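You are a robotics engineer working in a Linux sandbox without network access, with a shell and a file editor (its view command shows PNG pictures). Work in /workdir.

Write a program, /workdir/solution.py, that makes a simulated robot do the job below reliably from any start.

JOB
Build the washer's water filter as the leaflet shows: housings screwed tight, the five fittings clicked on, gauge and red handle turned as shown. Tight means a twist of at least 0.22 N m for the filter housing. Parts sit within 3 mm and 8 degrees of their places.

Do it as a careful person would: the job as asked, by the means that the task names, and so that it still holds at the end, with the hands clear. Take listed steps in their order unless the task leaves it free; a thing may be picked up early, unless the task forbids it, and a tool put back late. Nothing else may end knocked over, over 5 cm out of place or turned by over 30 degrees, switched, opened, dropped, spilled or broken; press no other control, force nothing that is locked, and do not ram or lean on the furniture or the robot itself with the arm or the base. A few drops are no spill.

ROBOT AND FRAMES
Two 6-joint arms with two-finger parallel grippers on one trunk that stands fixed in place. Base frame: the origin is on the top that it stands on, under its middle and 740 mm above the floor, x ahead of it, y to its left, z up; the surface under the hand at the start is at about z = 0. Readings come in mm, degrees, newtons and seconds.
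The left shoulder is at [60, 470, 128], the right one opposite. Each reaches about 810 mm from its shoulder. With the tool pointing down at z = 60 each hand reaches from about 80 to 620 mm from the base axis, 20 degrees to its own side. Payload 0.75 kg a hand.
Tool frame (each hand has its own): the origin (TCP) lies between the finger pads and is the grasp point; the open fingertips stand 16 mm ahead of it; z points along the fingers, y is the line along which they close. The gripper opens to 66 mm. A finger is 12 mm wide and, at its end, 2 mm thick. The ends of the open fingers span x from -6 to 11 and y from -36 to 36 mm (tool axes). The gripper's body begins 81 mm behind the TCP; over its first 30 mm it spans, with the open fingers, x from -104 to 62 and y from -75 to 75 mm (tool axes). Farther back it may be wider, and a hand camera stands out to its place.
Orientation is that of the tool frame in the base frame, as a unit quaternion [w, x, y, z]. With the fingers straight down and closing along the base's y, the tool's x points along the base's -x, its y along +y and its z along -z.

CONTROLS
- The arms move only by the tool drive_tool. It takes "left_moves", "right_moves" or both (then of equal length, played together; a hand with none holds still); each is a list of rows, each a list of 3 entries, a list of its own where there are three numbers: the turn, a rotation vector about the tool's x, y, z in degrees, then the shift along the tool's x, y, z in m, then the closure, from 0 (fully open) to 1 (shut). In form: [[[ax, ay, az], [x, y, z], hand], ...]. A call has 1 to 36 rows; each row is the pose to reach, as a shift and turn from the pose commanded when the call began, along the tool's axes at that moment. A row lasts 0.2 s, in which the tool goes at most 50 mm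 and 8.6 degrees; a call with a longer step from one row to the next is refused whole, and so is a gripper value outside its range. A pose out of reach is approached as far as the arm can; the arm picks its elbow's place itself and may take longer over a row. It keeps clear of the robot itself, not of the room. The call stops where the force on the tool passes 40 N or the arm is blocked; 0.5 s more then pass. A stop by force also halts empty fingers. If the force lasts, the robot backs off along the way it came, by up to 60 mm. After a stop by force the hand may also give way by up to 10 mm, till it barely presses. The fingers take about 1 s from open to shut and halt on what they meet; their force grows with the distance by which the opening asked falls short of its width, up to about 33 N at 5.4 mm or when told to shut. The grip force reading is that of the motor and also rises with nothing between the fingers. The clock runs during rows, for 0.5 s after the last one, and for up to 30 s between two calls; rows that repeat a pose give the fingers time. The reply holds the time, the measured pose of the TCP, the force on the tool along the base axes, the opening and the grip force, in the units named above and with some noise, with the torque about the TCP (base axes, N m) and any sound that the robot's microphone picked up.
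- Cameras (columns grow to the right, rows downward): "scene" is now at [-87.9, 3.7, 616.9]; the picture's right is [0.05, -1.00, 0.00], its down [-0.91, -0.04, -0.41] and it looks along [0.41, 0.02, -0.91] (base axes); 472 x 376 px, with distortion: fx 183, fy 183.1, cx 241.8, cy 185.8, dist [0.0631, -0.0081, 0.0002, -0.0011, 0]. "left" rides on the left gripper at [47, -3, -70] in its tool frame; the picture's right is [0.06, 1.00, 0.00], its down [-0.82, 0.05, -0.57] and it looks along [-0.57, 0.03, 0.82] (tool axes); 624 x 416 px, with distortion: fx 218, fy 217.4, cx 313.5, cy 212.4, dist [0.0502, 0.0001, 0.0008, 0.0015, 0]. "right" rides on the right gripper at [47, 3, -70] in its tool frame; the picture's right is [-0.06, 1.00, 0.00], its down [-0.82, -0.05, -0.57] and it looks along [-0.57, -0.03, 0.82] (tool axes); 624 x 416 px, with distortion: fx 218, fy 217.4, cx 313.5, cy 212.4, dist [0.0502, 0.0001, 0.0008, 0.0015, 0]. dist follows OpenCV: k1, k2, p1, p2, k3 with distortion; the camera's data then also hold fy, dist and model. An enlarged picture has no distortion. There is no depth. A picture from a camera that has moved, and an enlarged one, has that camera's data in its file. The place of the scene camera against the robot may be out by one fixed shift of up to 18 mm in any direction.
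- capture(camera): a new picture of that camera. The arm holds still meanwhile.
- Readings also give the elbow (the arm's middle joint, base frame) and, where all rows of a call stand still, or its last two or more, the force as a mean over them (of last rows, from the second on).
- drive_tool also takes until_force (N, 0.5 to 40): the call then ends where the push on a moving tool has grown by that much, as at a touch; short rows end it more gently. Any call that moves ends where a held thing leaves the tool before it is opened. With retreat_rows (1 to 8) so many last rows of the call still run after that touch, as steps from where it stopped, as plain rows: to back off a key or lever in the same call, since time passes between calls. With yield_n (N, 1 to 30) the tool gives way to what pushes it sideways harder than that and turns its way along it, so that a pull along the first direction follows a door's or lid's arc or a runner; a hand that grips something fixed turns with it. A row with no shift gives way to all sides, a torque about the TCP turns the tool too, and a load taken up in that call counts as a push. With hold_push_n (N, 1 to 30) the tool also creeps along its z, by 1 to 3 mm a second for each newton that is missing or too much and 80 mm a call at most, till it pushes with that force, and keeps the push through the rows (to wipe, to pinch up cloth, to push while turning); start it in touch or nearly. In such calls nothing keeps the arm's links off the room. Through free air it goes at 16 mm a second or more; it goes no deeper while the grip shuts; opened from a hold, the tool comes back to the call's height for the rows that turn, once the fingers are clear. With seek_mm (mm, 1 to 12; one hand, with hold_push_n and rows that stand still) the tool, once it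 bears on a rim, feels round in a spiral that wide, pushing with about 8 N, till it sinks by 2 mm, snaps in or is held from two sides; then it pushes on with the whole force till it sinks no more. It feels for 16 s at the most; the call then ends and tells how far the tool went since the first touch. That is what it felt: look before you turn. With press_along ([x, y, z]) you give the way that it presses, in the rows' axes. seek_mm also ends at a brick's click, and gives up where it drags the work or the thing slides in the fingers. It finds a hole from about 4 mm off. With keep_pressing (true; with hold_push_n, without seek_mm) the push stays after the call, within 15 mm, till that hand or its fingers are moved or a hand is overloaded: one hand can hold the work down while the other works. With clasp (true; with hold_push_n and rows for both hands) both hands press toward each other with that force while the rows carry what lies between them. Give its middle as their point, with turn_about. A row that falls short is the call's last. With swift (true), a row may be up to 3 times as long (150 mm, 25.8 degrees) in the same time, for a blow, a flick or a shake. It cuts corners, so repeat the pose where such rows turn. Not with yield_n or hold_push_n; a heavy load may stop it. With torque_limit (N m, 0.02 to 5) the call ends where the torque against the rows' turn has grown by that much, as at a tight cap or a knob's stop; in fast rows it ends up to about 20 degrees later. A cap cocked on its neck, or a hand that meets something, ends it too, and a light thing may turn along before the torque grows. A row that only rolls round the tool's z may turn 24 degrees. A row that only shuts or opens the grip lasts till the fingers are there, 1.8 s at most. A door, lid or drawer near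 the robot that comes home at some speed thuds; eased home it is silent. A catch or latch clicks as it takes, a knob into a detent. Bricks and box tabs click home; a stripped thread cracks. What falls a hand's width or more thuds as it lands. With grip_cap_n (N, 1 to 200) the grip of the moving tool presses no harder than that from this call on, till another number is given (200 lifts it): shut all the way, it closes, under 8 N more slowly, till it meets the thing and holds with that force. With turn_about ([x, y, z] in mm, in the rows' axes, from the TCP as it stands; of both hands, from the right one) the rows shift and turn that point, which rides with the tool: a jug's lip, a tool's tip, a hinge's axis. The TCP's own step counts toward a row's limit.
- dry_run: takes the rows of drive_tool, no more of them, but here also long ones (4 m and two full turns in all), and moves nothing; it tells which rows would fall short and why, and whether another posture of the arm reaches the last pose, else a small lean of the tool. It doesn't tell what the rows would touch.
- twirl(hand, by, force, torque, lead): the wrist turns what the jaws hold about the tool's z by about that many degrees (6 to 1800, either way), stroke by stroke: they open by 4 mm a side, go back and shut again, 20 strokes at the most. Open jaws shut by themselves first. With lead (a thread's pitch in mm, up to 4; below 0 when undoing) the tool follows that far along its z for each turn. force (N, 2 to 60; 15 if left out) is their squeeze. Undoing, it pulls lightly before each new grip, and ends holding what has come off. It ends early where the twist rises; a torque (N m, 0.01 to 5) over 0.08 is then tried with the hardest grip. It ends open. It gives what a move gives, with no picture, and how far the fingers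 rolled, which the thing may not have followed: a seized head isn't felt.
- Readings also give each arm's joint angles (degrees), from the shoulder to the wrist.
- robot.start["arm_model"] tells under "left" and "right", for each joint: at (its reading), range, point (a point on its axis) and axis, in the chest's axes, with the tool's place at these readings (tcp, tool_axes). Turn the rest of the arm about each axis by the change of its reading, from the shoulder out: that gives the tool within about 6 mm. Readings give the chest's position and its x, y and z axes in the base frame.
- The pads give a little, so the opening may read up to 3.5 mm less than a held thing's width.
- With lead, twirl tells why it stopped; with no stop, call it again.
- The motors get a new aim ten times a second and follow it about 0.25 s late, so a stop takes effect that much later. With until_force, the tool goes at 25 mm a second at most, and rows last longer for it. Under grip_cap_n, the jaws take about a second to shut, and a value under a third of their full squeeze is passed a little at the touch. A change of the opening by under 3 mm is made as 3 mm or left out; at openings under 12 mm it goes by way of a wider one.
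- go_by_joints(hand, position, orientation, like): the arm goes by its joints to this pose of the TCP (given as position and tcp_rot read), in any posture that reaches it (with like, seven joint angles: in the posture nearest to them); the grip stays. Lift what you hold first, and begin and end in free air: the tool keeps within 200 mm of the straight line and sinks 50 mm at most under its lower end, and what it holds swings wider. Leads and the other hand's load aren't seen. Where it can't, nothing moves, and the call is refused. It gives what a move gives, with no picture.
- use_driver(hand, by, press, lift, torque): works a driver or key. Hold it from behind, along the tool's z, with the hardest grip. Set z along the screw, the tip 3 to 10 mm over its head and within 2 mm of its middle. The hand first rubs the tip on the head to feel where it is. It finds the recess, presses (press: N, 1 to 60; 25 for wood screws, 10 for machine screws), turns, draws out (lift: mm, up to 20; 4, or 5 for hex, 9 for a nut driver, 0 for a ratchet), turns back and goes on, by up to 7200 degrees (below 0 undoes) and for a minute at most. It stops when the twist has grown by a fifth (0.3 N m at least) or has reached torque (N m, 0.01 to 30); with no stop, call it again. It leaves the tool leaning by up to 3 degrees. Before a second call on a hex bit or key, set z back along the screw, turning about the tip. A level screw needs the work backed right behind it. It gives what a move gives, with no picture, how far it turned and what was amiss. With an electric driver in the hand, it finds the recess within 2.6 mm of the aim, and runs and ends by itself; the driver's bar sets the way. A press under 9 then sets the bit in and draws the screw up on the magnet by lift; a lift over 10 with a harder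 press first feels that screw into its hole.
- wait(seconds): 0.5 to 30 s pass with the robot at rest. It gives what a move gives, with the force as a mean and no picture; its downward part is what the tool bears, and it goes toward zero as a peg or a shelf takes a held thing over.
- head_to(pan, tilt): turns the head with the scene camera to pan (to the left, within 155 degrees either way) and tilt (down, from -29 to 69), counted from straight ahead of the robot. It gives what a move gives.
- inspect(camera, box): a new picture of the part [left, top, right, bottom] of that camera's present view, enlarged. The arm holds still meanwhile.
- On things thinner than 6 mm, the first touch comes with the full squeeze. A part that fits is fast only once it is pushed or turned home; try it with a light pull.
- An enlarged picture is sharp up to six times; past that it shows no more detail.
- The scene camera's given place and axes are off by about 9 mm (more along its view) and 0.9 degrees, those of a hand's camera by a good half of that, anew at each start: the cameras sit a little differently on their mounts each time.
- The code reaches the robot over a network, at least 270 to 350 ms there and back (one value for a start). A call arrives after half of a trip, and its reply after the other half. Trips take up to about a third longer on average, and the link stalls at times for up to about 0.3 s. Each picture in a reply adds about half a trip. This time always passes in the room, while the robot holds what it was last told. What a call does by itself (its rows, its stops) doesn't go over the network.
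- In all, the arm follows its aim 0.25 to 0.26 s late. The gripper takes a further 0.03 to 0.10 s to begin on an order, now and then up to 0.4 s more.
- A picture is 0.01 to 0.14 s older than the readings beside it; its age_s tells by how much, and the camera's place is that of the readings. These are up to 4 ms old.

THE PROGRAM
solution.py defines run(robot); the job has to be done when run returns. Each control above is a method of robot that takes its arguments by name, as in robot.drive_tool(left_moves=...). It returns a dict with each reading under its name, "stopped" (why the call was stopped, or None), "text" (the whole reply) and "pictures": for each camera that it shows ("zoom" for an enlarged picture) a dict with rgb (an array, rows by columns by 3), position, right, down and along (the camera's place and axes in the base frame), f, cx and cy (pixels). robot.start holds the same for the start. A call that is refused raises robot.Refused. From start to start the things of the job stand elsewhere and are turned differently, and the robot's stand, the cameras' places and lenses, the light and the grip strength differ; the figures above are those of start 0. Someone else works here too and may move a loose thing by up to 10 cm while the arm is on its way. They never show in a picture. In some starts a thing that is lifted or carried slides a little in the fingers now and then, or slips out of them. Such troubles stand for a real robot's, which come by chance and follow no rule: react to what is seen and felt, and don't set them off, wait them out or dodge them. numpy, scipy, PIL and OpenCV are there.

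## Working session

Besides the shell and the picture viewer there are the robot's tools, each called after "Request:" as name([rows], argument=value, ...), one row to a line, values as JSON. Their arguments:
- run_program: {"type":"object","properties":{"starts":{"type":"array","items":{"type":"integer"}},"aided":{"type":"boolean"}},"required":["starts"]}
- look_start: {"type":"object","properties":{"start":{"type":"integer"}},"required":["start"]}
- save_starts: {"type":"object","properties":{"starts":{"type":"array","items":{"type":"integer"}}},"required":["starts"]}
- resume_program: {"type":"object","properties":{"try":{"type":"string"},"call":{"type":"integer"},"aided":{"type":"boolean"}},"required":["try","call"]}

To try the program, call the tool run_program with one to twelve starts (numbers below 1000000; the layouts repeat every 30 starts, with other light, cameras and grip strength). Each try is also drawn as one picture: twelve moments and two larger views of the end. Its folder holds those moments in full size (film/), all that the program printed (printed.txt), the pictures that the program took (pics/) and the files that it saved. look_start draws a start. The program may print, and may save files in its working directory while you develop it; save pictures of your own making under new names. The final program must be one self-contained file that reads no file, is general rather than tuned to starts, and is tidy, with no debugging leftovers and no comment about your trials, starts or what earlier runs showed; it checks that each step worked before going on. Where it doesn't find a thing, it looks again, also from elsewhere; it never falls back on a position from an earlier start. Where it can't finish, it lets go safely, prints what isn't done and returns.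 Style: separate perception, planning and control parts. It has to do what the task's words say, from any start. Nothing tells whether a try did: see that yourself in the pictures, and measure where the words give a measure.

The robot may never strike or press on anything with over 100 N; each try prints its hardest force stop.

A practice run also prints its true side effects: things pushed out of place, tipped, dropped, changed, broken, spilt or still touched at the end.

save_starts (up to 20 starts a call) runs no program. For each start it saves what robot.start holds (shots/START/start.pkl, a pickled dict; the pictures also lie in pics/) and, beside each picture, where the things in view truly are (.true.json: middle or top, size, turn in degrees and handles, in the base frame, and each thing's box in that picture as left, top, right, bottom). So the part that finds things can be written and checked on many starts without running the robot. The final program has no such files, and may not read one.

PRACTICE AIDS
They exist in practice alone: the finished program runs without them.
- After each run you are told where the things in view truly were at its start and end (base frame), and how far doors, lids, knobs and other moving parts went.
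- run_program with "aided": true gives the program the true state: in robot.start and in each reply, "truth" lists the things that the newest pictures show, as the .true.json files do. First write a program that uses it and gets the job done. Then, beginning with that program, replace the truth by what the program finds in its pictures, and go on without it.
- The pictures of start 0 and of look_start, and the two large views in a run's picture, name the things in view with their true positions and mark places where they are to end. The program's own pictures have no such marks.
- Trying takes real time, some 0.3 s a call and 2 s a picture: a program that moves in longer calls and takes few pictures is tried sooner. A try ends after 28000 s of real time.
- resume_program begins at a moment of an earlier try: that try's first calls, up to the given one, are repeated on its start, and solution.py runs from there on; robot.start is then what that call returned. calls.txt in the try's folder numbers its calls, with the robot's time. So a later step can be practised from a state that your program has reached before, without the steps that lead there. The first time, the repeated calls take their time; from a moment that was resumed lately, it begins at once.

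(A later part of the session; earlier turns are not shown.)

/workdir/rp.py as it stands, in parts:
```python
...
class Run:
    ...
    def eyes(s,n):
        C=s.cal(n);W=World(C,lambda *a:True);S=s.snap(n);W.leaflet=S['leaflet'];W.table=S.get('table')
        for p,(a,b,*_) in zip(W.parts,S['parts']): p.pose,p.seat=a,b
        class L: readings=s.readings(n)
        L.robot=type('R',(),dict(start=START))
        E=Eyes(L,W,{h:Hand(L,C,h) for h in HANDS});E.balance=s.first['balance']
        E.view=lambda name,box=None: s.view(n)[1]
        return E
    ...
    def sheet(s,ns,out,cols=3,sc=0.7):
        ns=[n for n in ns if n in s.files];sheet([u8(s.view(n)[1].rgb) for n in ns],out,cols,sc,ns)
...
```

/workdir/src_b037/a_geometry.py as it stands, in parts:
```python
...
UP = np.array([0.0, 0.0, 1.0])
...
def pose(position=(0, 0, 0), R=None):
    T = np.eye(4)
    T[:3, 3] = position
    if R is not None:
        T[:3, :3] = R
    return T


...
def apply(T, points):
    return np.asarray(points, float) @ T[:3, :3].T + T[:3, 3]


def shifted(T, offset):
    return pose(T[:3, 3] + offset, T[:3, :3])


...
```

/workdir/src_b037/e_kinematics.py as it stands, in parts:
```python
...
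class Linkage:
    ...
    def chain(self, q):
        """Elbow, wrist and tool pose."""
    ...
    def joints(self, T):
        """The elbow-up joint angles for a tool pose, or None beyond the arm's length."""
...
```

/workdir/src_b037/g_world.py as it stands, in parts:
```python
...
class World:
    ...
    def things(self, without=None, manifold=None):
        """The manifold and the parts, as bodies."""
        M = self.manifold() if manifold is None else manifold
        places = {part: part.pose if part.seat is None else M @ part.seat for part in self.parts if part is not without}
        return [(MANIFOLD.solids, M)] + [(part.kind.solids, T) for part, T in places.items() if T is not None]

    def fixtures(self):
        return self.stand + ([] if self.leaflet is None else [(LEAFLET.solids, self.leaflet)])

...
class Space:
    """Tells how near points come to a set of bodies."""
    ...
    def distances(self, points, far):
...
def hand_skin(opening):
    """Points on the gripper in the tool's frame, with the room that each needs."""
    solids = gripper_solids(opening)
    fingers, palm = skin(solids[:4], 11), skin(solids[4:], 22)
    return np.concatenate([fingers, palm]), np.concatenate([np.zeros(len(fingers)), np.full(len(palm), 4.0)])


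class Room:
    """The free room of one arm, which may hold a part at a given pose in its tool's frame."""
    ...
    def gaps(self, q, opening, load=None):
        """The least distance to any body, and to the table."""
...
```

```bash
cd /workdir && cat src/h_planner.py; cat src/e_kinematics.py
```

```text
# ======================================================================================
# Planning: grasps, and the moves that bring a part upright to the hand that can mount it
# ======================================================================================

PAD = np.array([3.0, 0.0, 8.0])
FOLDED = 134        # with the elbow bent further, the hand may come too near the arm's foot
STRETCHED = 48      # with the elbow straighter, the arm is too stiff for fine work


@dataclass(eq=False)
class Grasp:
    """The tool's pose in the part's frame, the width gripped, and the lean from a grip straight down its axis.
    A snug grasp, for tight places, opens the fingers less and keeps less room round them."""
    tool: np.ndarray
    width: float
    lean: float = 0.0
    snug: bool = False

    def opening(self):
        return min(OPEN_WIDTH, self.width + (7 if self.snug else 16))


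def grasp_at(kind, spin, lean=0.0, side=1):
    """The grasp whose camera looks along spin in the part's frame; a collar is taken by its wall on that side."""
    R, level, width = tool_axes(spin, lean), kind.grip - PAD[2], kind.width
    if kind is COLLAR:
        tips = kind.grip - FINGERTIP + 0.09 * abs(lean)
        return Grasp(pose(UP * tips - R @ (3.6, side * 25, FINGERTIP), R), width, lean)
    if kind is HANDLE and abs(wrap(spin, 180)) > 45:
        level, width = 24.0, 48.0
    elif abs(lean) > 90:
        level, width = 9.0, 2 * kind.solids[0].radius
    return Grasp(pose(UP * level - R @ PAD, R), width, lean)


def mounting_grasps(kind):
    spins, sides = ((0, 180) if kind is HANDLE else SPINS), ((1, -1) if kind is COLLAR else (1,))
    leans = (0, 15) if kind is HOUSING else (0,)
    return [grasp_at(kind, spin, lean, side) for lean in leans for spin in spins for side in sides]


def handling_grasps(kind, T):
    """Grasps for moving a part that rests at T, or for turning it over."""
    posture = posture_of(T)
    if posture != LYING:
        spins = range(0, 360, 90) if kind is HANDLE else SPINS
        leans = (0, 20, -20, 40) if posture == UPRIGHT else (132, -138, 180)
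        if kind is COLLAR:
            return [grasp_at(kind, spin, lean, side) for spin in spins for lean in (0, 20) for side in (1, -1)]
        return [grasp_at(kind, spin, lean) for spin in spins for lean in leans]
    up = heading(T[2, :2])
    ups = [up] if kind is HANDLE else [up, up + 14, up - 14]
    leans = (42, 45, 48, 55, 65, 78, 90, 102, 115, 135)
    return [grasp_at(kind, *way) for up in ups for lean in leans for way in ((up, -lean), (up + 180, lean))]


def snug_grasps(kind, T):
    """Grasps for getting a part out of a tight place: also by its two ends, and by the fingertips alone."""
    grasps = handling_grasps(kind, T)
    if posture_of(T) == LYING and kind.height < 55:
        for roll, side in itertools.product((0,) if kind is HANDLE else (0, 20, -20), (1, -1)):
            down = rot_z(heading(T[2, :2]) + roll) @ [-1, 0, 0]
            R = np.column_stack([np.cross(side * UP, down), side * UP, down])
            grasps.append(Grasp(pose(UP * kind.height / 2 - R @ PAD, R), kind.height, 90))
    backs = (0,) if kind is COLLAR else (0, 4)
    return [replace(grasp, tool=grasp.tool @ pose(-back * UP), snug=True) for grasp in grasps for back in backs]


def approach(kind, T, grasp):
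    """The direction and the distance from a grasp to where the open fingers hover clear of the part."""
    tool = T @ grasp.tool
    top = apply(T, np.concatenate([solid.corners for solid in kind.solids]))[:, 2].max()
    depth = min(top, kind.middle(T)[2] + max(kind.radius, kind.height / 2)) - apply(tool, (0, 0, FINGERTIP))[2]
    return unit(UP - tool[2, 1] * tool[:3, 1]), float(np.clip(round(depth + 22), 40, 62))


def longest_run(values, test):
    """The first and the last of the longest unbroken run of values that pass a test."""
    run = max((list(run) for passed, run in itertools.groupby(values, test) if passed), key=len, default=[0])
    return run[0], run[-1]


@dataclass
class Move:
    """A part to be taken by a hand, and then mounted or else put down in a posture, maybe aside from a point."""
    part: Part
    hand: str
    grasp: Grasp
    cost: float
    posture: int = None
    aside: np.ndarray = None


NO_MOVE = Move(None, None, None, np.inf)


class Planner:
    """Plans for one part and one seat, with the world as it is known now."""

    def __init__(self, world, part, at):
        self.world, self.part, self.kind, self.at = world, part, part.kind, at
        self.bodies = world.things(without=part) + world.fixtures()
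        self.rooms = {hand: Room(arm, self.bodies) for hand, arm in world.calibration.arms.items()}
        self.bare_rooms = {hand: Room(arm, world.stand) for hand, arm in world.calibration.arms.items()}
        self.known = {}

    def finishes(self):
        return {hand: self.finishing_grasps(hand) for hand in HANDS}

    def cramped(self, hand, T, opening):
        """Whether the hand comes so near the robot itself that the robot has to be asked."""
        room = self.bare_rooms[hand]
        q = room.arm.joints(T)
        return q[2] > FOLDED or room.gaps(q, opening)[0] < 20

    def station(self, hand, T, opening, away, distance, margin=4.0):
        key = (hand, opening, distance, margin, *T.round(2).flat, *away.round(2))
            cost = self.rooms[hand].station(T, opening, away, distance, margin)
            if cost < np.inf and self.cramped(hand, T, opening) and not self.world.reaches(hand, T):
                cost = np.inf
            self.known[key] = cost + 6 * self.world.setbacks_at(hand, T)

    def fine_station(self, hand, T, opening, rise):
        cost = self.station(hand, T, opening, UP, rise)
        return cost + max(0, STRETCHED - self.rooms[hand].arm.joints(T)[2]) if cost < np.inf else cost

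    def seating(self, hand, grasp):
        """The cost and the seat, in the manifold's frame, of the best way to mount the part with this grasp."""
        kind, options = self.kind, []
        lowest = kind.entry + 4 if kind is COLLAR else kind.home + 8
        for yaw in seat_yaws(kind):
            T = self.world.manifold() @ pose((*self.at, lowest), rot_z(yaw)) @ grasp.tool
            rise = kind.entry - lowest + (12 if kind is HOUSING else 30)
            options.append((self.fine_station(hand, T, grasp.opening(), rise), yaw))
        cost, yaw = min(options)
        return cost, pose((*self.at, kind.home), rot_z(yaw))

    def finishing_grasps(self, hand):
        if self.kind is HOUSING and self.access(hand)[0] == np.inf:
            return []
        costs = [(self.seating(hand, grasp)[0] + abs(grasp.lean) / 5, grasp) for grasp in mounting_grasps(self.kind)]
        return sorted([option for option in costs if option[0] < np.inf], key=lambda option: option[0])

    def access(self, hand, yaws=SPINS):
        """The cost and the pose of the open hand's best place straight above the mounted part."""
        top = apply(self.world.manifold(), (*self.at, max(self.kind.home + self.kind.height, PIN_TOP + 10)))
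        poses = [pose(top, tool_axes(yaw)) for yaw in yaws]
        cost, i = min((self.fine_station(hand, T, OPEN_WIDTH, 35), i) for i, T in enumerate(poses))
        return cost, shifted(poses[i], UP * 32)

    def handling(self, hand, T, grasp):
        """The cost of taking the part from T, or of leaving it there."""
        tool = shifted(T, UP * max(0.0, -self.kind.lowest(T))) @ grasp.tool
        if tool[2, 2] > -0.35:
            return np.inf
        margin, penalty = (1.0, 10.0) if grasp.snug else (4.0, 0.0)
        return penalty + self.station(hand, tool, grasp.opening(), *approach(self.kind, T, grasp), margin)

    def direct(self, T, enough=0.0):
        """The cheapest move that mounts the part from T."""
        best = NO_MOVE
        for hand in HANDS if posture_of(T) == UPRIGHT else ():
            for finish, grasp in self.finishes[hand]:
                if finish < best.cost > enough:
                    cost = finish + self.handling(hand, T, grasp)
                    best = Move(self.part, hand, grasp, cost) if cost < best.cost else best
        return best

    def spots(self):
        """Free places on the table, the roomiest near the seat first."""
        grid = np.stack(np.meshgrid(np.arange(30, 490, 30.0), np.arange(-420, 421, 30.0), 10.0), -1).reshape(-1, 3)
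        room = Space(self.bodies).distances(grid, 90) - self.kind.radius
        seat = apply(self.world.manifold(), (*(self.at or (0, 0)), 0))
        cost = np.linalg.norm(grid - seat, axis=1) / (100 if self.at else 1000) + 200 / np.maximum(room, 1)
        return [grid[i] * [1, 1, 0] for i in np.argsort(cost) if room[i] > 15]

    def rest(self, grasp, posture, spot, yaw):
        """The part at rest in a posture; lying, it is rolled so that the fingers close level."""
        return resting(self.kind, posture, spot, yaw, 90 - heading(-grasp.tool[:2, 2]) if posture == LYING else 0.0)

    def suits(self, grasp, posture):
        """Whether the gripper stays above the table when it leaves the part in this posture."""
        tool = self.rest(grasp, posture, np.zeros(3), 0) @ grasp.tool
        points, radii = hand_skin(round(grasp.opening()))
        return tool[2, 2] < -0.35 and (apply(tool, points)[:, 2] - radii).min() > 1.5

    def prospect(self, T):
        """The cost of going on from a resting pose: by mounting if it stands, else by standing it up."""
        if posture_of(T) == UPRIGHT:
            return self.direct(T, enough=9.0).cost
        grasps = [grasp for grasp in handling_grasps(self.kind, T)[:10] if self.suits(grasp, UPRIGHT)]
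        return min((self.handling(hand, T, grasp) for hand in HANDS for grasp in grasps), default=np.inf)

    def put_down(self, hand, grasp, posture, aside=None):
        """The cost and the pose of the best place to leave the part: for the next move, or aside from a point."""

        def within(spot, name, reach):
            return 200 < np.linalg.norm((spot - self.rooms[name].arm.shoulder)[:2]) < reach

        options = []
        for spot in self.spots if self.suits(grasp, posture) else []:
            if aside is not None:
                fitting = within(spot, hand, 520) and np.linalg.norm((spot - aside)[:2]) > 170
            else:
                fitting = posture == LYING or any(self.finishes[name] and within(spot, name, 575) for name in HANDS)
            if fitting and within(spot, hand, 700) and len(options) < 5:
                rests = [self.rest(grasp, posture, spot, yaw) for yaw in range(0, 360, 30)]
                for cost, i in sorted((self.handling(hand, T, grasp), i) for i, T in enumerate(rests))[:3]:
                    if cost < np.inf and aside is None:
                        cost += self.prospect(rests[i])
                    if cost < np.inf:
                        options.append((cost + len(options) / 4, rests[i]))
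                        break
        return min(options, key=lambda option: option[0], default=(np.inf, None))

    def shift(self, posture, aside=None):
        """The cheapest move that leaves the part in a posture."""
        T = self.part.pose
        grasps = handling_grasps(self.kind, T) + ([] if aside is None else snug_grasps(self.kind, T))
        takes = [Move(self.part, hand, grasp, self.handling(hand, T, grasp), posture, aside)
                 for grasp in grasps if self.suits(grasp, posture) for hand in HANDS]
        moves = {}
        for move in sorted(takes, key=lambda move: move.cost):
            style = (move.hand, move.grasp.lean, move.grasp.width)
            if move.cost < np.inf and style not in moves and sum(other.cost < np.inf for other in moves.values()) < 4:
                moves[style] = replace(move, cost=move.cost + self.put_down(move.hand, move.grasp, posture, aside)[0])
        return min(moves.values(), key=lambda move: move.cost, default=NO_MOVE)

    def next_move(self):
        move = self.direct(self.part.pose)
        if move.cost > 12:
            staging = self.shift(UPRIGHT)
            move = staging if staging.cost < move.cost else move
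        if move.cost > 24 and posture_of(self.part.pose) != UPRIGHT:
            turning = self.shift(LYING)
            move = turning if turning.cost + 10 < move.cost else move
        return move


def plan_move(world, kind, at):
    """The next move towards mounting a part of this kind; failing that, it or a neighbour goes to a roomier place."""
    seat = apply(world.manifold(), (*at, 0))
    parts = [part for part in world.loose(kind) if part.pose is not None]
    parts.sort(key=lambda part: np.linalg.norm(part.pose[:3, 3] - seat) + 1000 * (posture_of(part.pose) != UPRIGHT))
    for part in parts:
        move = Planner(world, part, at).next_move()
        if move.cost < np.inf:
            return move
    for part in parts:
        here = kind.middle(part.pose)
        gaps = {other: math.dist(other.kind.middle(other.pose)[:2], here[:2]) - other.kind.height / 3
                for other in world.loose() if other.pose is not None}
        for other in sorted(gaps, key=gaps.get)[:4]:
            move = Planner(world, other, None).shift(posture_of(other.pose), here) if gaps[other] < 120 else NO_MOVE
            if move.cost < np.inf:
                return move
    raise Trouble(f"neither hand can take the {kind.name}" if parts else f"the {kind.name} is not to be found")
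# ======================================================================================
# The arms' kinematics
# ======================================================================================

HANDS = ("left", "right")
UPPER_ARM, FOREARM, HAND_LENGTH = np.array([60.0, 0.0, 300.0]), 300.0, 200.0


class Linkage:
    """An arm of six joints: waist, shoulder, elbow, forearm roll, wrist pitch and wrist roll."""

    def __init__(self, start, hand):
        model = start["arm_model"][hand]
        self.shoulder = np.array(model["point"][1]) + UP * start["chest position"][2]
        self.sense = float(np.sign(model["axis"][0][2]))
        self.limits = np.array(model["range"], float)[[0, 1, 3, 4, 5, 6]]

    def chain(self, q):
        """Elbow, wrist and tool pose."""
        upper = rot_z(self.sense * q[0]) @ rot_y(q[1])
        fore = upper @ rot_y(q[2])
        R = fore @ rot_z(self.sense * q[3]) @ rot_y(q[4]) @ rot_z(self.sense * q[5])
        elbow = self.shoulder + upper @ UPPER_ARM
        wrist = elbow + FOREARM * fore[:, 2]
        return elbow, wrist, pose(wrist + HAND_LENGTH * R[:, 2], R)

    def tool(self, q):
        return self.chain(q)[2]

    def joints(self, T):
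        """The elbow-up joint angles for a tool pose, or None beyond the arm's length."""
        wrist = T[:3, 3] - HAND_LENGTH * T[:3, 2] - self.shoulder
        upper, crook = np.linalg.norm(UPPER_ARM), heading(UPPER_ARM[[2, 0]])
        cosine = (wrist @ wrist - upper ** 2 - FOREARM ** 2) / (2 * upper * FOREARM)
        if abs(cosine) > 1:
            return None
        bend, waist = math.acos(cosine), heading(wrist)
        lean = heading((wrist[2], math.hypot(*wrist[:2])))
        shoulder = lean - heading((upper + FOREARM * cosine, FOREARM * math.sin(bend))) - crook
        elbow = math.degrees(bend) + crook
        R = (rot_z(waist) @ rot_y(shoulder + elbow)).T @ T[:3, :3]
        roll, spin = heading(R[:2, 2]), heading((-R[2, 0], R[2, 1]))
        pitch = heading((R[2, 2], math.hypot(R[0, 2], R[1, 2])))
        return np.array([self.sense * waist, shoulder, elbow, self.sense * roll, pitch, self.sense * spin])

    def slack(self, q):
        """Degrees to the nearest joint limit, the stretched elbow or the straight wrist."""
        if q is None:
            return -90.0
        return min((q - self.limits[:, 0]).min(), (self.limits[:, 1] - q).min(), q[2] - 22, q[4] - 15, 110 - abs(q[3]))

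    def jacobian(self, q):
        """Shift and turn of the tool along the base's axes for each degree of each joint."""
        T = self.tool(q)
        moved = [self.tool(q + 0.01 * e) for e in np.eye(6)]
        return np.array([[*(U - T)[:3, 3], *rotation_vector(U[:3, :3] @ T[:3, :3].T)] for U in moved]).T / 0.01


def gravity_load(q):
    """The weight's moment about each joint, in shares of a typical one."""
    upper, fore, roll, pitch = np.radians([q[1] + 11.3, q[1] + q[2], q[3], q[4]])
    hand = math.sin(fore) * math.cos(pitch) + math.cos(fore) * math.sin(pitch) * math.cos(roll)
    tip = math.cos(fore) * math.sin(pitch) + math.sin(fore) * math.cos(pitch) * math.cos(roll)
    return np.array([0, math.sin(upper) + 0.6 * math.sin(fore) + 0.15 * hand, math.sin(fore) + 0.25 * hand,
                     -math.sin(fore) * math.sin(pitch) * math.sin(roll), tip, 0])


def high_posture(q):
    """The hand drawn in and up, with the waist and the wrist's roll as they are."""
    return q[0], -25, 85, 0, 100, q[5]


def tool_reading(reply, hand):
    w, x, y, z = reply[hand + "_tcp_rot"]
    return pose(reply[hand + "_position"], Rotation.from_quat([x, y, z, w]).as_matrix())
```

```bash
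cd /workdir && W=170 ./lg 037_start93 440 528 settle | tail -40; cat > /tmp/a.py <<'E'
import sys; sys.path.insert(0,'/workdir')
from rp import *
R=Run('037_start93')
for n in list(range(555,562))+list(range(581,586))+list(range(605,612)):
    c=R.calls[n-1];r=c[2]
    if 'left_position' in r: print(n,c[0],r['left_position'],r['left_joint angles'],r['left_wrist_force'],r['left_width'],len(c[1].get('left_moves',[])), (r.get('stopped') or '')[:30])
    else: print(n,c[0],[ (t['centre'],t['tilt']) for t in r.get('truth',[]) if t['name']=='valve handle'])
print(R.calls[559][1])
R.sheet([530,533,540,559,583,607],'v/a.png',3,0.8)
E
python3 /tmp/a.py
```

```text
 455  move valve handle right lean 102 cost 7.2 -> 90
 457     part [(742, 0.64, 0.68)] [ 2.94 -1.49 -0.19  0.39  0.89 -1.26] err [ 2.5 -1.3 -2.3] tilt 90/90
 460     part [(656, 0.59, 0.57)] [-0.13  0.98 -0.22  0.25 -0.23 -0.27] err [ 2.5 -1.6 -1.4] tilt 90/90
 463   gripped F [0.6, 1.0, 8.1] Tz -0.02 w 46.8 33.2
 465     held 0.61 143 [ 0.18  0.49 -0.86  0.35 -0.03 -0.01] g [26.36  0.12  2.48]
 477   put down at [ 72.99 112.5   11.8 ] 90
 481     held 0.67 147 [-0.1   0.68 -0.24  0.47  0.13 -0.27] g [26.45  0.    1.77]
 483     lowered 0.5 [-0.99  0.25  1.15] F [-0.3, 0.4, 7.1] Tz 0.02 w 46.8 32.6
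 484     lowered -1.5 [-1.3   0.44  0.54] F [0.6, 11.3, 8.6] Tz 0.05 w 46.8 33.0
 488     part [(473, 0.4, 0.3)] [-1.72 -2.61  5.54 -0.04 -1.09  0.17] err [ 5.9 -2.1 -2.8] tilt 121/89
 488     searched 584 0.58 0.63 [-1.1   9.61 10.96 32.59 -2.6  -0.71] err [ 3.2 -0.7  1.3] tilt 121/122
 488  move valve handle left lean 90 cost 23.6 -> 90
 493     part [(743, 0.68, 0.68)] [ 5.04 -4.31  0.59 -5.04 -0.39 -1.25] err [ 1.5 -5.5 -1.5] tilt 121/117
 496     part [(639, 0.57, 0.56)] [-0.06  0.38 -0.32  0.67 -0.76 -1.14] err [ 1.8 -5.4 -1.2] tilt 121/118
 501   gripped F [0.6, 0.8, -1.3] Tz -0.19 w 47.2 32.9
 503     held 0.54 111 [ 0.19  0.67  0.73 -0.04 -0.06 -0.63] g [23.94  0.2  13.55]
 503   put down at [465.  420.   11.8] 90
 507     held 0.68 149 [-0.46  0.21 -1.9  -9.42  0.24  0.68] g [25.83 -0.26 13.35]
 509     lowered 0.5 [-1.09 -0.45  2.85] F [4.1, -0.1, 10.8] Tz 0.01 w 47.2 32.2
 513     part [(498, 0.45, 0.58)] [ 0.41  1.32  4.43  0.14 -1.39 -2.58] err [0.3 0.6 1.1] tilt 122/90
 528  move valve handle left lean 55 cost 9.1 -> 0
555 dry_run [([485.0, 417.0, 58.0], 120)]
556 drive_tool [315.3, 217.8, 205.3] [54.8, 13.9, 0.0, 81.0, -19.4, 107.5, 71.5] [8.2, -12.1, 3.3] 46.8 0 
557 drive_tool [46.9, 182.2, 70.0] [126.4, 29.1, 0.0, 119.7, -54.2, 98.5, 159.7] [1.4, 3.4, 3.4] 46.8 0 
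558 drive_tool [45.7, 182.9, 50.3] [126.6, 32.6, 0.0, 119.1, -53.6, 96.9, 162.3] [4.3, 5.4, 5.4] 46.8 0 
559 capture [([62.0, 182.0, 38.0], 1)]
560 drive_tool [46.3, 183.1, 47.5] [126.1, 34.0, 0.0, 118.0, -53.0, 98.1, 161.3] [0.7, 0.8, 0.2] 46.8 0 stopped in row 5 (left hand): 
561 drive_tool [46.7, 186.5, 90.5] [126.3, 26.5, 0.0, 119.3, -53.5, 101.9, 156.1] [-5.9, -7.7, -6.9] 46.8 0 
581 drive_tool [47.4, 162.3, 70.4] [131.1, 22.3, 0.0, 136.1, -75.8, 85.1, 163.9] [0.1, 1.9, 4.7] 46.8 0 
582 drive_tool [47.8, 162.8, 49.8] [131.1, 26.8, 0.0, 135.6, -76.1, 84.3, 168.1] [3.0, 5.8, 5.4] 46.8 0 
583 capture [([62.0, 153.0, 38.0], 0)]
584 drive_tool [48.1, 164.6, 47.2] [131.3, 27.7, 0.0, 135.2, -75.3, 84.8, 167.3] [-0.7, 0.3, 2.5] 46.8 0 stopped in row 5 (left hand): 
585 drive_tool [49.8, 169.6, 91.6] [131.6, 17.8, 0.0, 137.1, -74.3, 87.0, 159.5] [-4.1, -7.6, -8.1] 46.8 0 
605 drive_tool [44.7, 163.3, 71.1] [131.7, 21.9, 0.0, 135.9, -75.0, 85.1, 164.0] [-2.5, -2.2, 3.6] 46.8 0 
606 drive_tool [43.9, 163.0, 47.2] [131.7, 27.2, 0.0, 135.1, -75.5, 84.2, 167.9] [4.2, 5.5, 5.4] 46.8 0 
607 capture [([58.0, 153.0, 31.0], 4)]
608 drive_tool [45.9, 164.3, 50.2] [131.8, 28.4, 0.0, 135.1, -75.8, 86.4, 168.4] [-1.9, -0.8, 0.3] 46.8 0 stopped in row 5 (left hand): 
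609 drive_tool [45.8, 164.1, 50.2] [131.8, 28.4, 0.0, 135.0, -75.8, 86.4, 168.3] [0.1, 2.1, -0.2] 46.8 0 stopped in row 2 (left hand): 
610 drive_tool [46.0, 163.8, 50.3] [131.7, 28.4, 0.0, 135.0, -75.9, 86.4, 168.4] [-1.1, 0.0, -1.4] 62.6 0 
611 drive_tool [47.1, 165.5, 95.2] [131.8, 18.6, 0.0, 136.4, -75.5, 88.4, 160.0] [-3.9, -7.6, -7.8] 62.6 0 
{}
```

```bash
cd /workdir && cat src/g_world.py | sed -n 60,170p; cat > /tmp/a.py <<'E'
import sys; sys.path.insert(0,'/workdir')
from rp import *
R=Run('037_start93')
for n in (559,583,607):
    E=R.eyes(n);H=E.hands['left'];T=H.pose();W=E.world
    print(n,T.round(2))
    for dz in (0,-10,-20):
        q=H.arm.joints(shifted(T,UP*dz))
        print(dz,Room(H.arm,W.stand).gaps(q,47),Room(H.arm,W.things()+W.fixtures()).gaps(q,47), H.arm.chain(q)[1].round())
    pts,rad=hand_skin(47);P=apply(T,pts);i=(P[:,2]-rad).argmin();print('lowest',P[i],pts[i],rad[i])
    for name,bodies in (('stand',W.stand),('things',W.things())):
        for b in bodies:
            d=Space([b]).distances(P,60)-rad;i=d.argmin()
            if d[i]<30: print(name,b[1][:3,3].round(),round(d[i]),pts[i].round(),P[i].round())
E
python3 /tmp/a.py; ls runs/037_start93/film | head -20
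```

```text
            miss = difference(T, self.manifold() @ seat)
            if np.all(np.abs(miss) < (6, 6, kind.entry - kind.home + 30, 25, 25, 6 if kind in HEADED else 10)):
                part.pose, part.seat = None, seat

    def things(self, without=None, manifold=None):
        """The manifold and the parts, as bodies."""
        M = self.manifold() if manifold is None else manifold
        places = {part: part.pose if part.seat is None else M @ part.seat for part in self.parts if part is not without}
        return [(MANIFOLD.solids, M)] + [(part.kind.solids, T) for part, T in places.items() if T is not None]

    def fixtures(self):
        return self.stand + ([] if self.leaflet is None else [(LEAFLET.solids, self.leaflet)])

    def setbacks_at(self, hand, T):
        """How often something has gone wrong with this hand in about this pose."""
        return sum(name == hand and np.linalg.norm((T - U)[:2, 3]) < 30 and np.abs(T - U)[:3, :3].max() < 0.35
                   for name, U in self.setbacks)

    def floor(self, spot):
        """The height of what a thing at this spot would rest on."""
        return PLATE_TOP if np.all(np.abs(apply(inverse(self.manifold()), spot)[:2]) < (164, 63)) else 0.0


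class Space:
    """Tells how near points come to a set of bodies."""

    def __init__(self, bodies):
        self.solids = [(solid, inverse(T)) for solids, T in bodies for solid in solids]
        self.middles = np.array([apply(T, solid.middle) for solids, T in bodies for solid in solids])
        self.extents = np.array([solid.extent for solid, _ in self.solids])

    def distances(self, points, far):
        gaps = np.full(len(points), float(far))
        near = cdist(self.middles, points) < (self.extents + far)[:, None]
        for i in np.flatnonzero(near.any(1)):
            solid, back = self.solids[i]
            gaps[near[i]] = np.minimum(gaps[near[i]], solid.distance(apply(back, points[near[i]])))
        return gaps


@functools.cache
def hand_skin(opening):
    """Points on the gripper in the tool's frame, with the room that each needs."""
    solids = gripper_solids(opening)
    fingers, palm = skin(solids[:4], 11), skin(solids[4:], 22)
    return np.concatenate([fingers, palm]), np.concatenate([np.zeros(len(fingers)), np.full(len(palm), 4.0)])


class Room:
    """The free room of one arm, which may hold a part at a given pose in its tool's frame."""
    AMPLE = 30.0

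    def __init__(self, arm, bodies):
        self.arm, self.space = arm, Space(bodies)

    def gaps(self, q, opening, load=None):
        """The least distance to any body, and to the table."""
        elbow, wrist, T = self.arm.chain(q)
        points, radii = hand_skin(round(opening))
        links = np.concatenate([np.linspace(apply(T, (0, 0, -135)), wrist, 3), np.linspace(wrist, elbow, 7)])
        held = np.zeros((0, 3)) if load is None else load
        points = np.concatenate([apply(T, np.concatenate([points, held])), links])
        radii = np.concatenate([radii, np.zeros(len(held)), np.full(len(links), 44.0)])
        nearest = (self.space.distances(points, self.AMPLE + 44) - radii).min()
        return min(self.AMPLE, nearest), (points[:, 2] - radii).min()

    def station(self, T, opening, away, distance, margin):
        """The cost of working at a tool pose that is reached along a line; inf where it can't be done."""
        postures = [self.arm.joints(shifted(T, away * d)) for d in np.linspace(0, distance, 2 + int(distance / 25))]
        slack = min(self.arm.slack(q) for q in postures)
        if slack < 4 or np.ptp(postures, axis=0).max() > 45:
            return np.inf
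        least = self.AMPLE
        for q in postures:
            gap, height = self.gaps(q, opening)
            least = min(least, gap)
            if least < margin or height < 1.5:
                return np.inf
        return 30 / least + 12 / slack + abs(postures[0][5]) / 150 + abs(postures[0][3]) / 100

    def route(self, start, goal, opening, load=None):
        """Corners in joint space that lead from start to goal over whatever is in the way."""

        def raised(q):
            T = self.arm.tool(q)
            options = [self.arm.joints(shifted(T, UP * height)) for height in (40, 90, 150)]
            options += [q - [0, angle, 0, 0, 0, 0] for angle in (8, 18, 32)]
            return [tuple(q)] + [tuple(p) for p in options if self.arm.slack(p) > 1 and np.abs(p - q).max() < 60]

        @functools.cache
        def gap(a, b):
            count = 2 + int(np.abs(np.subtract(a, b) * [10, 10, 8, 5, 4, 2]).max() / 20)
            return min(min(self.gaps(q, opening, load)) for q in np.linspace(a, b, count))

        def length(path):
            return np.linalg.norm(np.diff(path, axis=0) * [8, 8, 6, 3, 3, 1], axis=1).sum() + 20 * len(path)

        first, last = tuple(start), tuple(goal)
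        paths = [[first, a, b, last] for a in raised(start) for b in raised(goal)]
        paths += [[first, a, high_posture(a), high_posture(b), b, last] for _, a, b, _ in paths]
        for margin in (24, 14, 6):
            for path in sorted(paths, key=length):
                if (gap(*path[:2]) > min(margin, gap(first, first) - 2)
                        and gap(*path[-2:]) > min(margin, gap(last, last) - 2)
                        and all(gap(a, b) > margin for a, b in zip(path[1:-2], path[2:-1]))):
                    return [np.array(b) for a, b in zip(path, path[1:]) if a != b]
        raise Trouble("there is no free way for the arm")
559 [[ -0.17   0.02   0.98  43.82]
 [ -0.     1.    -0.02 179.09]
 [ -0.98  -0.01  -0.17  50.14]
 [  0.     0.     0.     1.  ]]
0 (30.0, np.float64(-3.6072736956467963)) (30.0, np.float64(-3.6072736956467963)) [-153.  183.   85.]
-10 (30.0, np.float64(-13.607273695646782)) (30.0, np.float64(-13.607273695646782)) [-153.  183.   75.]
-20 (30.0, np.float64(-23.60727369564679)) (30.0, np.float64(-23.60727369564679)) [-153.  183.   65.]
lowest [-31.66 193.14   0.39] [ 62.  13. -66.] 4.0
583 [[ -0.15   0.5    0.86  44.98]
 [  0.07   0.87  -0.49 159.07]
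 [ -0.99  -0.01  -0.16  49.61]
 [  0.     0.     0.     1.  ]]
0 (30.0, np.float64(-4.878109647789287)) (30.0, np.float64(-4.878109647789287)) [-126.  257.   82.]
-10 (30.0, np.float64(-14.878109647789344)) (30.0, np.float64(-14.878109647789344)) [-126.  257.   72.]
-20 (30.0, np.float64(-24.8781096477893)) (30.0, np.float64(-24.8781096477893)) [-126.  257.   62.]
lowest [-14.11 207.32  -0.88] [ 62.  13. -66.] 4.0
607 [[ -0.15   0.5    0.85  41.05]
 [  0.08   0.87  -0.49 159.29]
 [ -0.99  -0.01  -0.17  46.99]
 [  0.     0.     0.     1.  ]]
0 (30.0, np.float64(-7.064007177041368)) (30.0, np.float64(-7.064007177041368)) [-130.  258.   81.]
-10 (30.0, np.float64(-17.064007177041454)) (30.0, np.float64(-17.064007177041454)) [-130.  258.   71.]
-20 (30.0, np.float64(-27.064007177041347)) (30.0, np.float64(-27.064007177041347)) [-130.  258.   61.]
lowest [-18.09 207.93  -3.06] [ 62.  13. -66.] 4.0
00_0s.png
01_67s.png
02_143s.png
03_220s.png
04_338s.png
05_541s.png
06_812s.png
07_1006s.png
08_1239s.png
09_1522s.png
10_1978s.png
11_2389s.png
```

View /workdir/v/a.png

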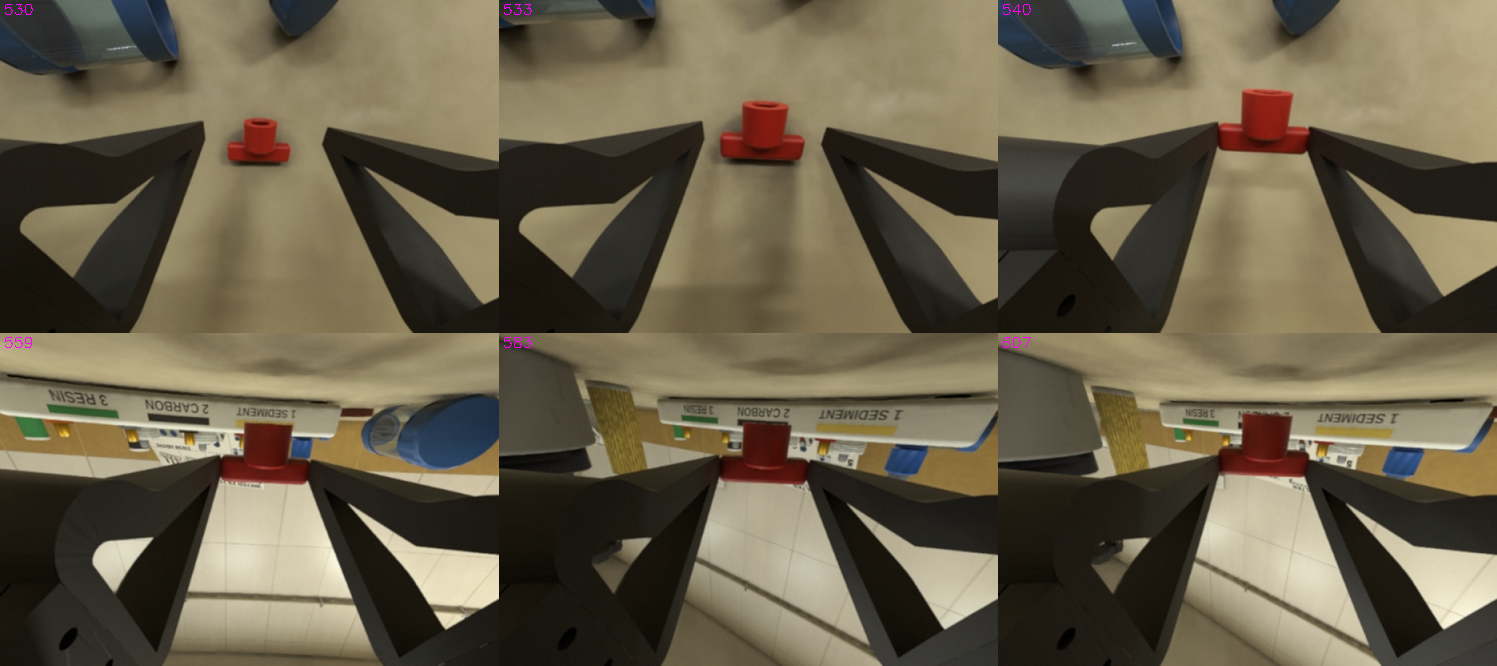

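```bash
cd /workdir && echo 96; W=170 ./lg 037_start96 1060 1125 settle | tail -32; echo 103; grep -n '!!' runs/037_start103/log.txt | cut -c1-200
```

```text
96
1062     part [(554, 0.59, 0.7)] [-1.86 -0.35 -1.92 -0.02  0.05 -0.01] err [ 0.6  1.2 -0.3] tilt 0/0
1065     part [(536, 0.63, 0.78)] [ 0.12 -0.05 -0.12  0.08 -0.08  0.03] err [ 0.6  1.  -0.4] tilt 0/0
1068   gripped F [-0.5, 0.7, 8.2] Tz 0.04 w 3.4 32.8
1070     held 0.91 186 [ 1.05  0.99 -0.25  0.59  0.48 -0.19] g [ 3.12 24.94 19.6 ]
1072     manifold right 0.74 83 px 4 [ 1.22 -0.3   0.18 -0.11  0.09 -0.33]
1072     held 0.92 184 [-0.02 -0.02  0.02 -0.06  0.26 -0.  ] g [ 3.14 24.94 19.58]
1072     miss [-0.51  1.27 17.77  0.08  0.09  0.55]
1074     manifold right 0.84 83 px 3 [ 0.26  0.13  0.1  -0.07  0.08 -0.12]
1074     held 0.91 183 [-0.01 -0.   -0.08 -0.04  0.07 -0.  ] g [ 3.15 24.94 19.66]
1074     miss [ 1.38 -1.9   4.52 -0.16  0.14 -0.21]
1076     push 0.0 height 58.2 off [-0.76 -0.32] F [1.2, 1.3, 4.9] Tz -0.01 w 3.4 33.0
1077     push 0.0 height 55.2 off [-0.57  0.1 ] F [1.8, 1.3, 5.5] Tz -0.01 w 3.4 33.1
1078     push 0.0 height 52.7 off [-1.07  0.02] F [1.6, 1.1, 5.5] Tz 0.0 w 3.4 33.2
1082     manifold right 0.86 117 px 7 [ 0.18  0.34 -0.23  0.01  0.02 -0.24]
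1082     seated 0.82 96 [ 0.52 -0.7   0.88 -1.16  1.02 -0.  ] 0.36 TRUE xy [0.5 0.9] z [34.0, 43.0] yaw 116 tilt 0 mani [207.0, -45.0] -84.0
1082 == sediment cartridge (-88.0, 28.0)
1084  move sediment cartridge right lean 0 cost 7.1 -> None
1087     part [(1665, 0.74, 0.84)] [-5.81  0.94 -0.2   0.07  0.45 -0.16] err [-0.3  3.2 -1.5] tilt 0/0
1090     part [(1787, 0.68, 0.72)] [ 0.02 -0.09 -0.   -0.28  0.37 -0.84] err [ 0.   3.3 -1.5] tilt 0/0
1093   gripped F [1.3, -3.9, 2.8] Tz 0.03 w 33.0 32.7
1095     held 0.75 187 [-0.76 -1.32  0.15 -0.17 -0.1   0.  ] g [ 1.    0.49 78.62]
1095 TROUBLE there is no free way for the arm
1101   put down at [  60. -150.    0.] 0
1105     held 0.76 186 [-0.38 -0.15  0.15 -0.09  0.25 -0.  ] g [ 0.63  0.32 78.47]
1107     lowered 0.5 [-0.16 -0.41  1.  ] F [0.5, 0.5, 5.0] Tz -0.01 w 33.0 33.2
1108     lowered -1.5 [-0.37 -0.81 -0.51] F [-0.5, 1.4, 12.6] Tz -0.05 w 33.0 32.8
1109     lowered -3.5 [-0.5  -0.21 -0.53] F [-0.2, 2.8, 19.5] Tz 0.0 w 33.0 32.7
1113     part [(1836, 0.81, 0.55)] [-1.77  1.03 -0.29  0.3   0.91 -0.  ] err [ 0.6  1.3 -0.3] tilt 0/0
1124     manifold scene 0.86 332 px 13 [-0.14 -0.07  0.02 -0.14  0.03  0.26]
103
109: 305    !! drive_tool None snap
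150: 408    !! drive_tool stopped in row 3 (right hand): the force on the tool passed its limit at 40 N (the readings are from after the stop); the commanded pose is now the measured one snap
192: 515    !! drive_tool None snap
222: 547    !! drive_tool None snap
265: 658    !! drive_tool None snap
```

```bash
cd /workdir && echo 98; n=$(grep -m1 "== sediment" runs/037_start98/log.txt | awk '{print $1}'); W=170 ./lg 037_start98 $n 1160 'settle|manifold' | awk 'NR<45 || /seated|TROUBLE|==|!!|move/' | cut -c1-160
```

```text
98
 946     seated 0.89 103 [-0.93  0.19  1.98  0.28  5.93 -0.06] 0.48 TRUE xy [-1.  0.] z [34.0, 43.0] yaw -16 tilt 0 mani [277.0, -76.0] -90.0
 946 == sediment cartridge (-88.0, 28.0)
 946  move sediment cartridge right lean 0 cost 4.2 -> None
 948     part [(1762, 0.79, 0.69)] [-4.32  1.49 -1.05 -0.13 -0.03 -0.27] err [ 3.3  4.2 -1.5] tilt 0/0
 951     part [(2113, 0.81, 0.61)] [ 0.25  0.45 -0.33  0.11 -0.2   0.63] err [ 3.4  4.5 -1.8] tilt 0/0
 955   gripped F [3.1, 1.5, 8.1] Tz -0.02 w 34.1 32.7
 957     held 0.77 186 [-0.16  0.2   0.3   0.39  0.19 -0.  ] g [ 3.09  0.41 79.41]
 960     held 0.68 148 [-0.75  0.11  0.13  0.11  0.41 -0.  ] g [ 3.78  0.71 79.28]
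 960     miss [ 1.24  1.81 20.38 -0.16  0.23  0.3 ]
 962     held 0.66 140 [ 0.01 -0.07 -0.12 -0.05  0.04  0.  ] g [ 3.78  0.64 79.41]
 962     miss [-0.24  2.55 -1.13  0.52  0.28  0.02]
 964     held 0.66 144 [-0.1   0.02 -0.13  0.03  0.11 -0.  ] g [ 3.88  0.69 79.53]
 964     miss [-0.82  1.76  3.77  0.29  0.38  0.06]
 968     push 0.0 height 73.6 off [ 1.   -0.42] F [9.9, 21.2, 4.7] Tz -0.02 w 34.1 32.7
 969     push 4.0 height 69.1 off [ 1.62 -2.01] F [7.0, 15.3, 2.0] Tz -0.03 w 34.1 32.9
 970     push 4.0 height 65.0 off [ 1.01 -1.01] F [10.4, 20.3, 5.0] Tz 0.0 w 34.1 32.8
 971     push 4.0 height 62.0 off [ 1.  -0.1] F [11.2, 19.9, 5.0] Tz -0.02 w 34.1 33.0
 972     push 4.0 height 59.8 off [ 0.9 -0.3] F [9.6, 19.0, 4.8] Tz 0.04 w 34.1 32.7
 973     push 4.0 height 56.9 off [ 0.6 -0.4] F [9.3, 19.7, 4.4] Tz 0.0 w 34.1 32.8
 974     push 4.0 height 53.7 off [ 0.7  -0.09] F [9.6, 19.5, 3.6] Tz 0.0 w 34.1 33.7
 975     push 4.0 height 51.1 off [ 0.7  -0.09] F [9.8, 19.5, 4.4] Tz 0.01 w 34.1 33.2
 976     push 4.0 height 50.0 off [ 0.51 -0.39] F [10.1, 20.4, 6.6] Tz 0.01 w 34.1 33.2
 977     push 4.0 height 50.0 off [ 0.41 -0.49] F [10.3, 20.4, 7.6] Tz 0.04 w 34.1 32.4
 978     push 8.0 height 49.9 off [ 0.21 -0.69] F [9.4, 20.0, 9.3] Tz 0.0 w 34.1 32.8
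 979     push 12.0 height 49.9 off [ 0.11 -0.79] F [6.9, 13.9, 9.0] Tz -0.01 w 34.1 32.8
 980     push 16.0 height 49.8 off [ 0.01 -0.78] F [8.2, 18.3, 14.8] Tz -0.04 w 34.1 33.1
 981     push 20.0 height 48.2 off [-0.19 -1.08] F [1.2, 4.1, 8.6] Tz -0.03 w 33.8 33.1
 982     push 20.0 height 48.1 off [-0.29 -1.08] F [4.8, 10.8, 13.9] Tz -0.02 w 33.8 33.2
 983     push 24.0 height 46.3 off [-0.59 -1.28] F [-4.8, -6.8, 7.9] Tz 0.02 w 33.8 33.2
 984     push 24.0 height 46.2 off [-0.59 -1.28] F [-1.0, 1.9, 12.3] Tz 0.0 w 33.8 32.9
 985     centred [-0.4  -0.78 -0.15] F [-7.6, -14.8, -0.3] Tz 0.05 w 33.8 33.0
 986     centred [-0.2  -0.88 -0.16] F [-7.5, -16.5, -0.5] Tz 0.08 w 33.8 32.6
 987     centred [-0.1  -0.79 -0.17] F [-7.9, -16.2, -1.3] Tz 0.08 w 33.8 32.9
 988     centred [ 0.2  -0.38 -0.08] F [-8.8, -16.8, 0.0] Tz 0.08 w 33.8 32.6
 992     seated 0.86 115 [ 0.18  0.54 11.85 -0.96 -0.68 -0.  ] 0.04 TRUE xy [ 1. -1.] z [46.0, 139.0] yaw 131 tilt 1 mani [277.0, -76.0] -90.0
1000     push 0.0 height 49.1 off [-0.35  0.34] F [11.5, 22.5, 6.2] Tz -0.04 w 21.8 0.2
1001     push 0.0 height 47.3 off [-0.45  0.34] F [12.3, 22.0, 6.9] Tz 0.04 w 21.8 0.1
1002     push 0.0 height 47.2 off [-0.45  0.34] F [11.5, 21.6, 7.5] Tz 0.0 w 21.8 0.1
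1003     push 4.0 height 47.2 off [-1.64  0.23] F [7.5, 15.4, 5.7] Tz -0.03 w 22.1 0.3
1004     push 8.0 height 47.2 off [-1.64  0.23] F [6.2, 11.1, 8.0] Tz 0.02 w 22.1 0.4
1005     push 12.0 height 47.2 off [-1.84 -0.07] F [2.5, 7.1, 9.3] Tz -0.04 w 22.1 1.0
1006     push 16.0 height 46.6 off [-1.84  0.13] F [-2.0, -1.5, 7.6] Tz -0.01 w 22.1 0.3
1007     push 20.0 height 46.5 off [-1.84 -0.07] F [-4.6, -6.1, 7.4] Tz 0.0 w 22.1 0.9
1008     push 24.0 height 44.2 off [-1.34  0.03] F [3.9, 10.6, 18.4] Tz 0.04 w 22.1 0.9
1021     seated 0.76 97 [-0.98 -0.12 18.39 -0.24 -1.77 -0.  ] -0.09 TRUE xy [ 1. -1.] z [34.0, 126.0] yaw 131 tilt 1 mani [277.0, -76.0] -90.0
1045     seated 0.77 91 [-1.   -0.08 18.53 -0.2  -1.55 -0.  ] -0.09 TRUE xy [ 1. -1.] z [34.0, 126.0] yaw 131 tilt 0 mani [277.0, -76.0] -90.0
1069     seated 0.74 99 [-1.15 -0.11 19.97  0.   -1.51 -0.  ] -0.09 TRUE xy [ 0. -1.] z [34.0, 126.0] yaw 131 tilt 0 mani [277.0, -76.0] -90.0
1088     seated 0.71 101 [-1.25 -0.15 20.38 -0.44 -1.6  -0.  ] -0.09 TRUE xy [ 1. -1.] z [34.0, 126.0] yaw 131 tilt 1 mani [277.0, -76.0] -90.0
1112 TROUBLE the sediment cartridge does not go home
1113    !! SHORT drive_tool (row 3: the arm is stretched; short by 11.0 mm and 0.0 degrees)
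1128     seated 0.8 87 [ 0.29  0.41 -0.34 -0.21  0.03  0.  ] -0.0 TRUE xy [ 0. -1.] z [34.0, 126.0] yaw 131 tilt 0 mani [277.0, -76.0] -90.0
1128 == carbon cartridge (0.0, 28.0)
1128  move carbon cartridge right lean 0 cost 2.6 -> None
```

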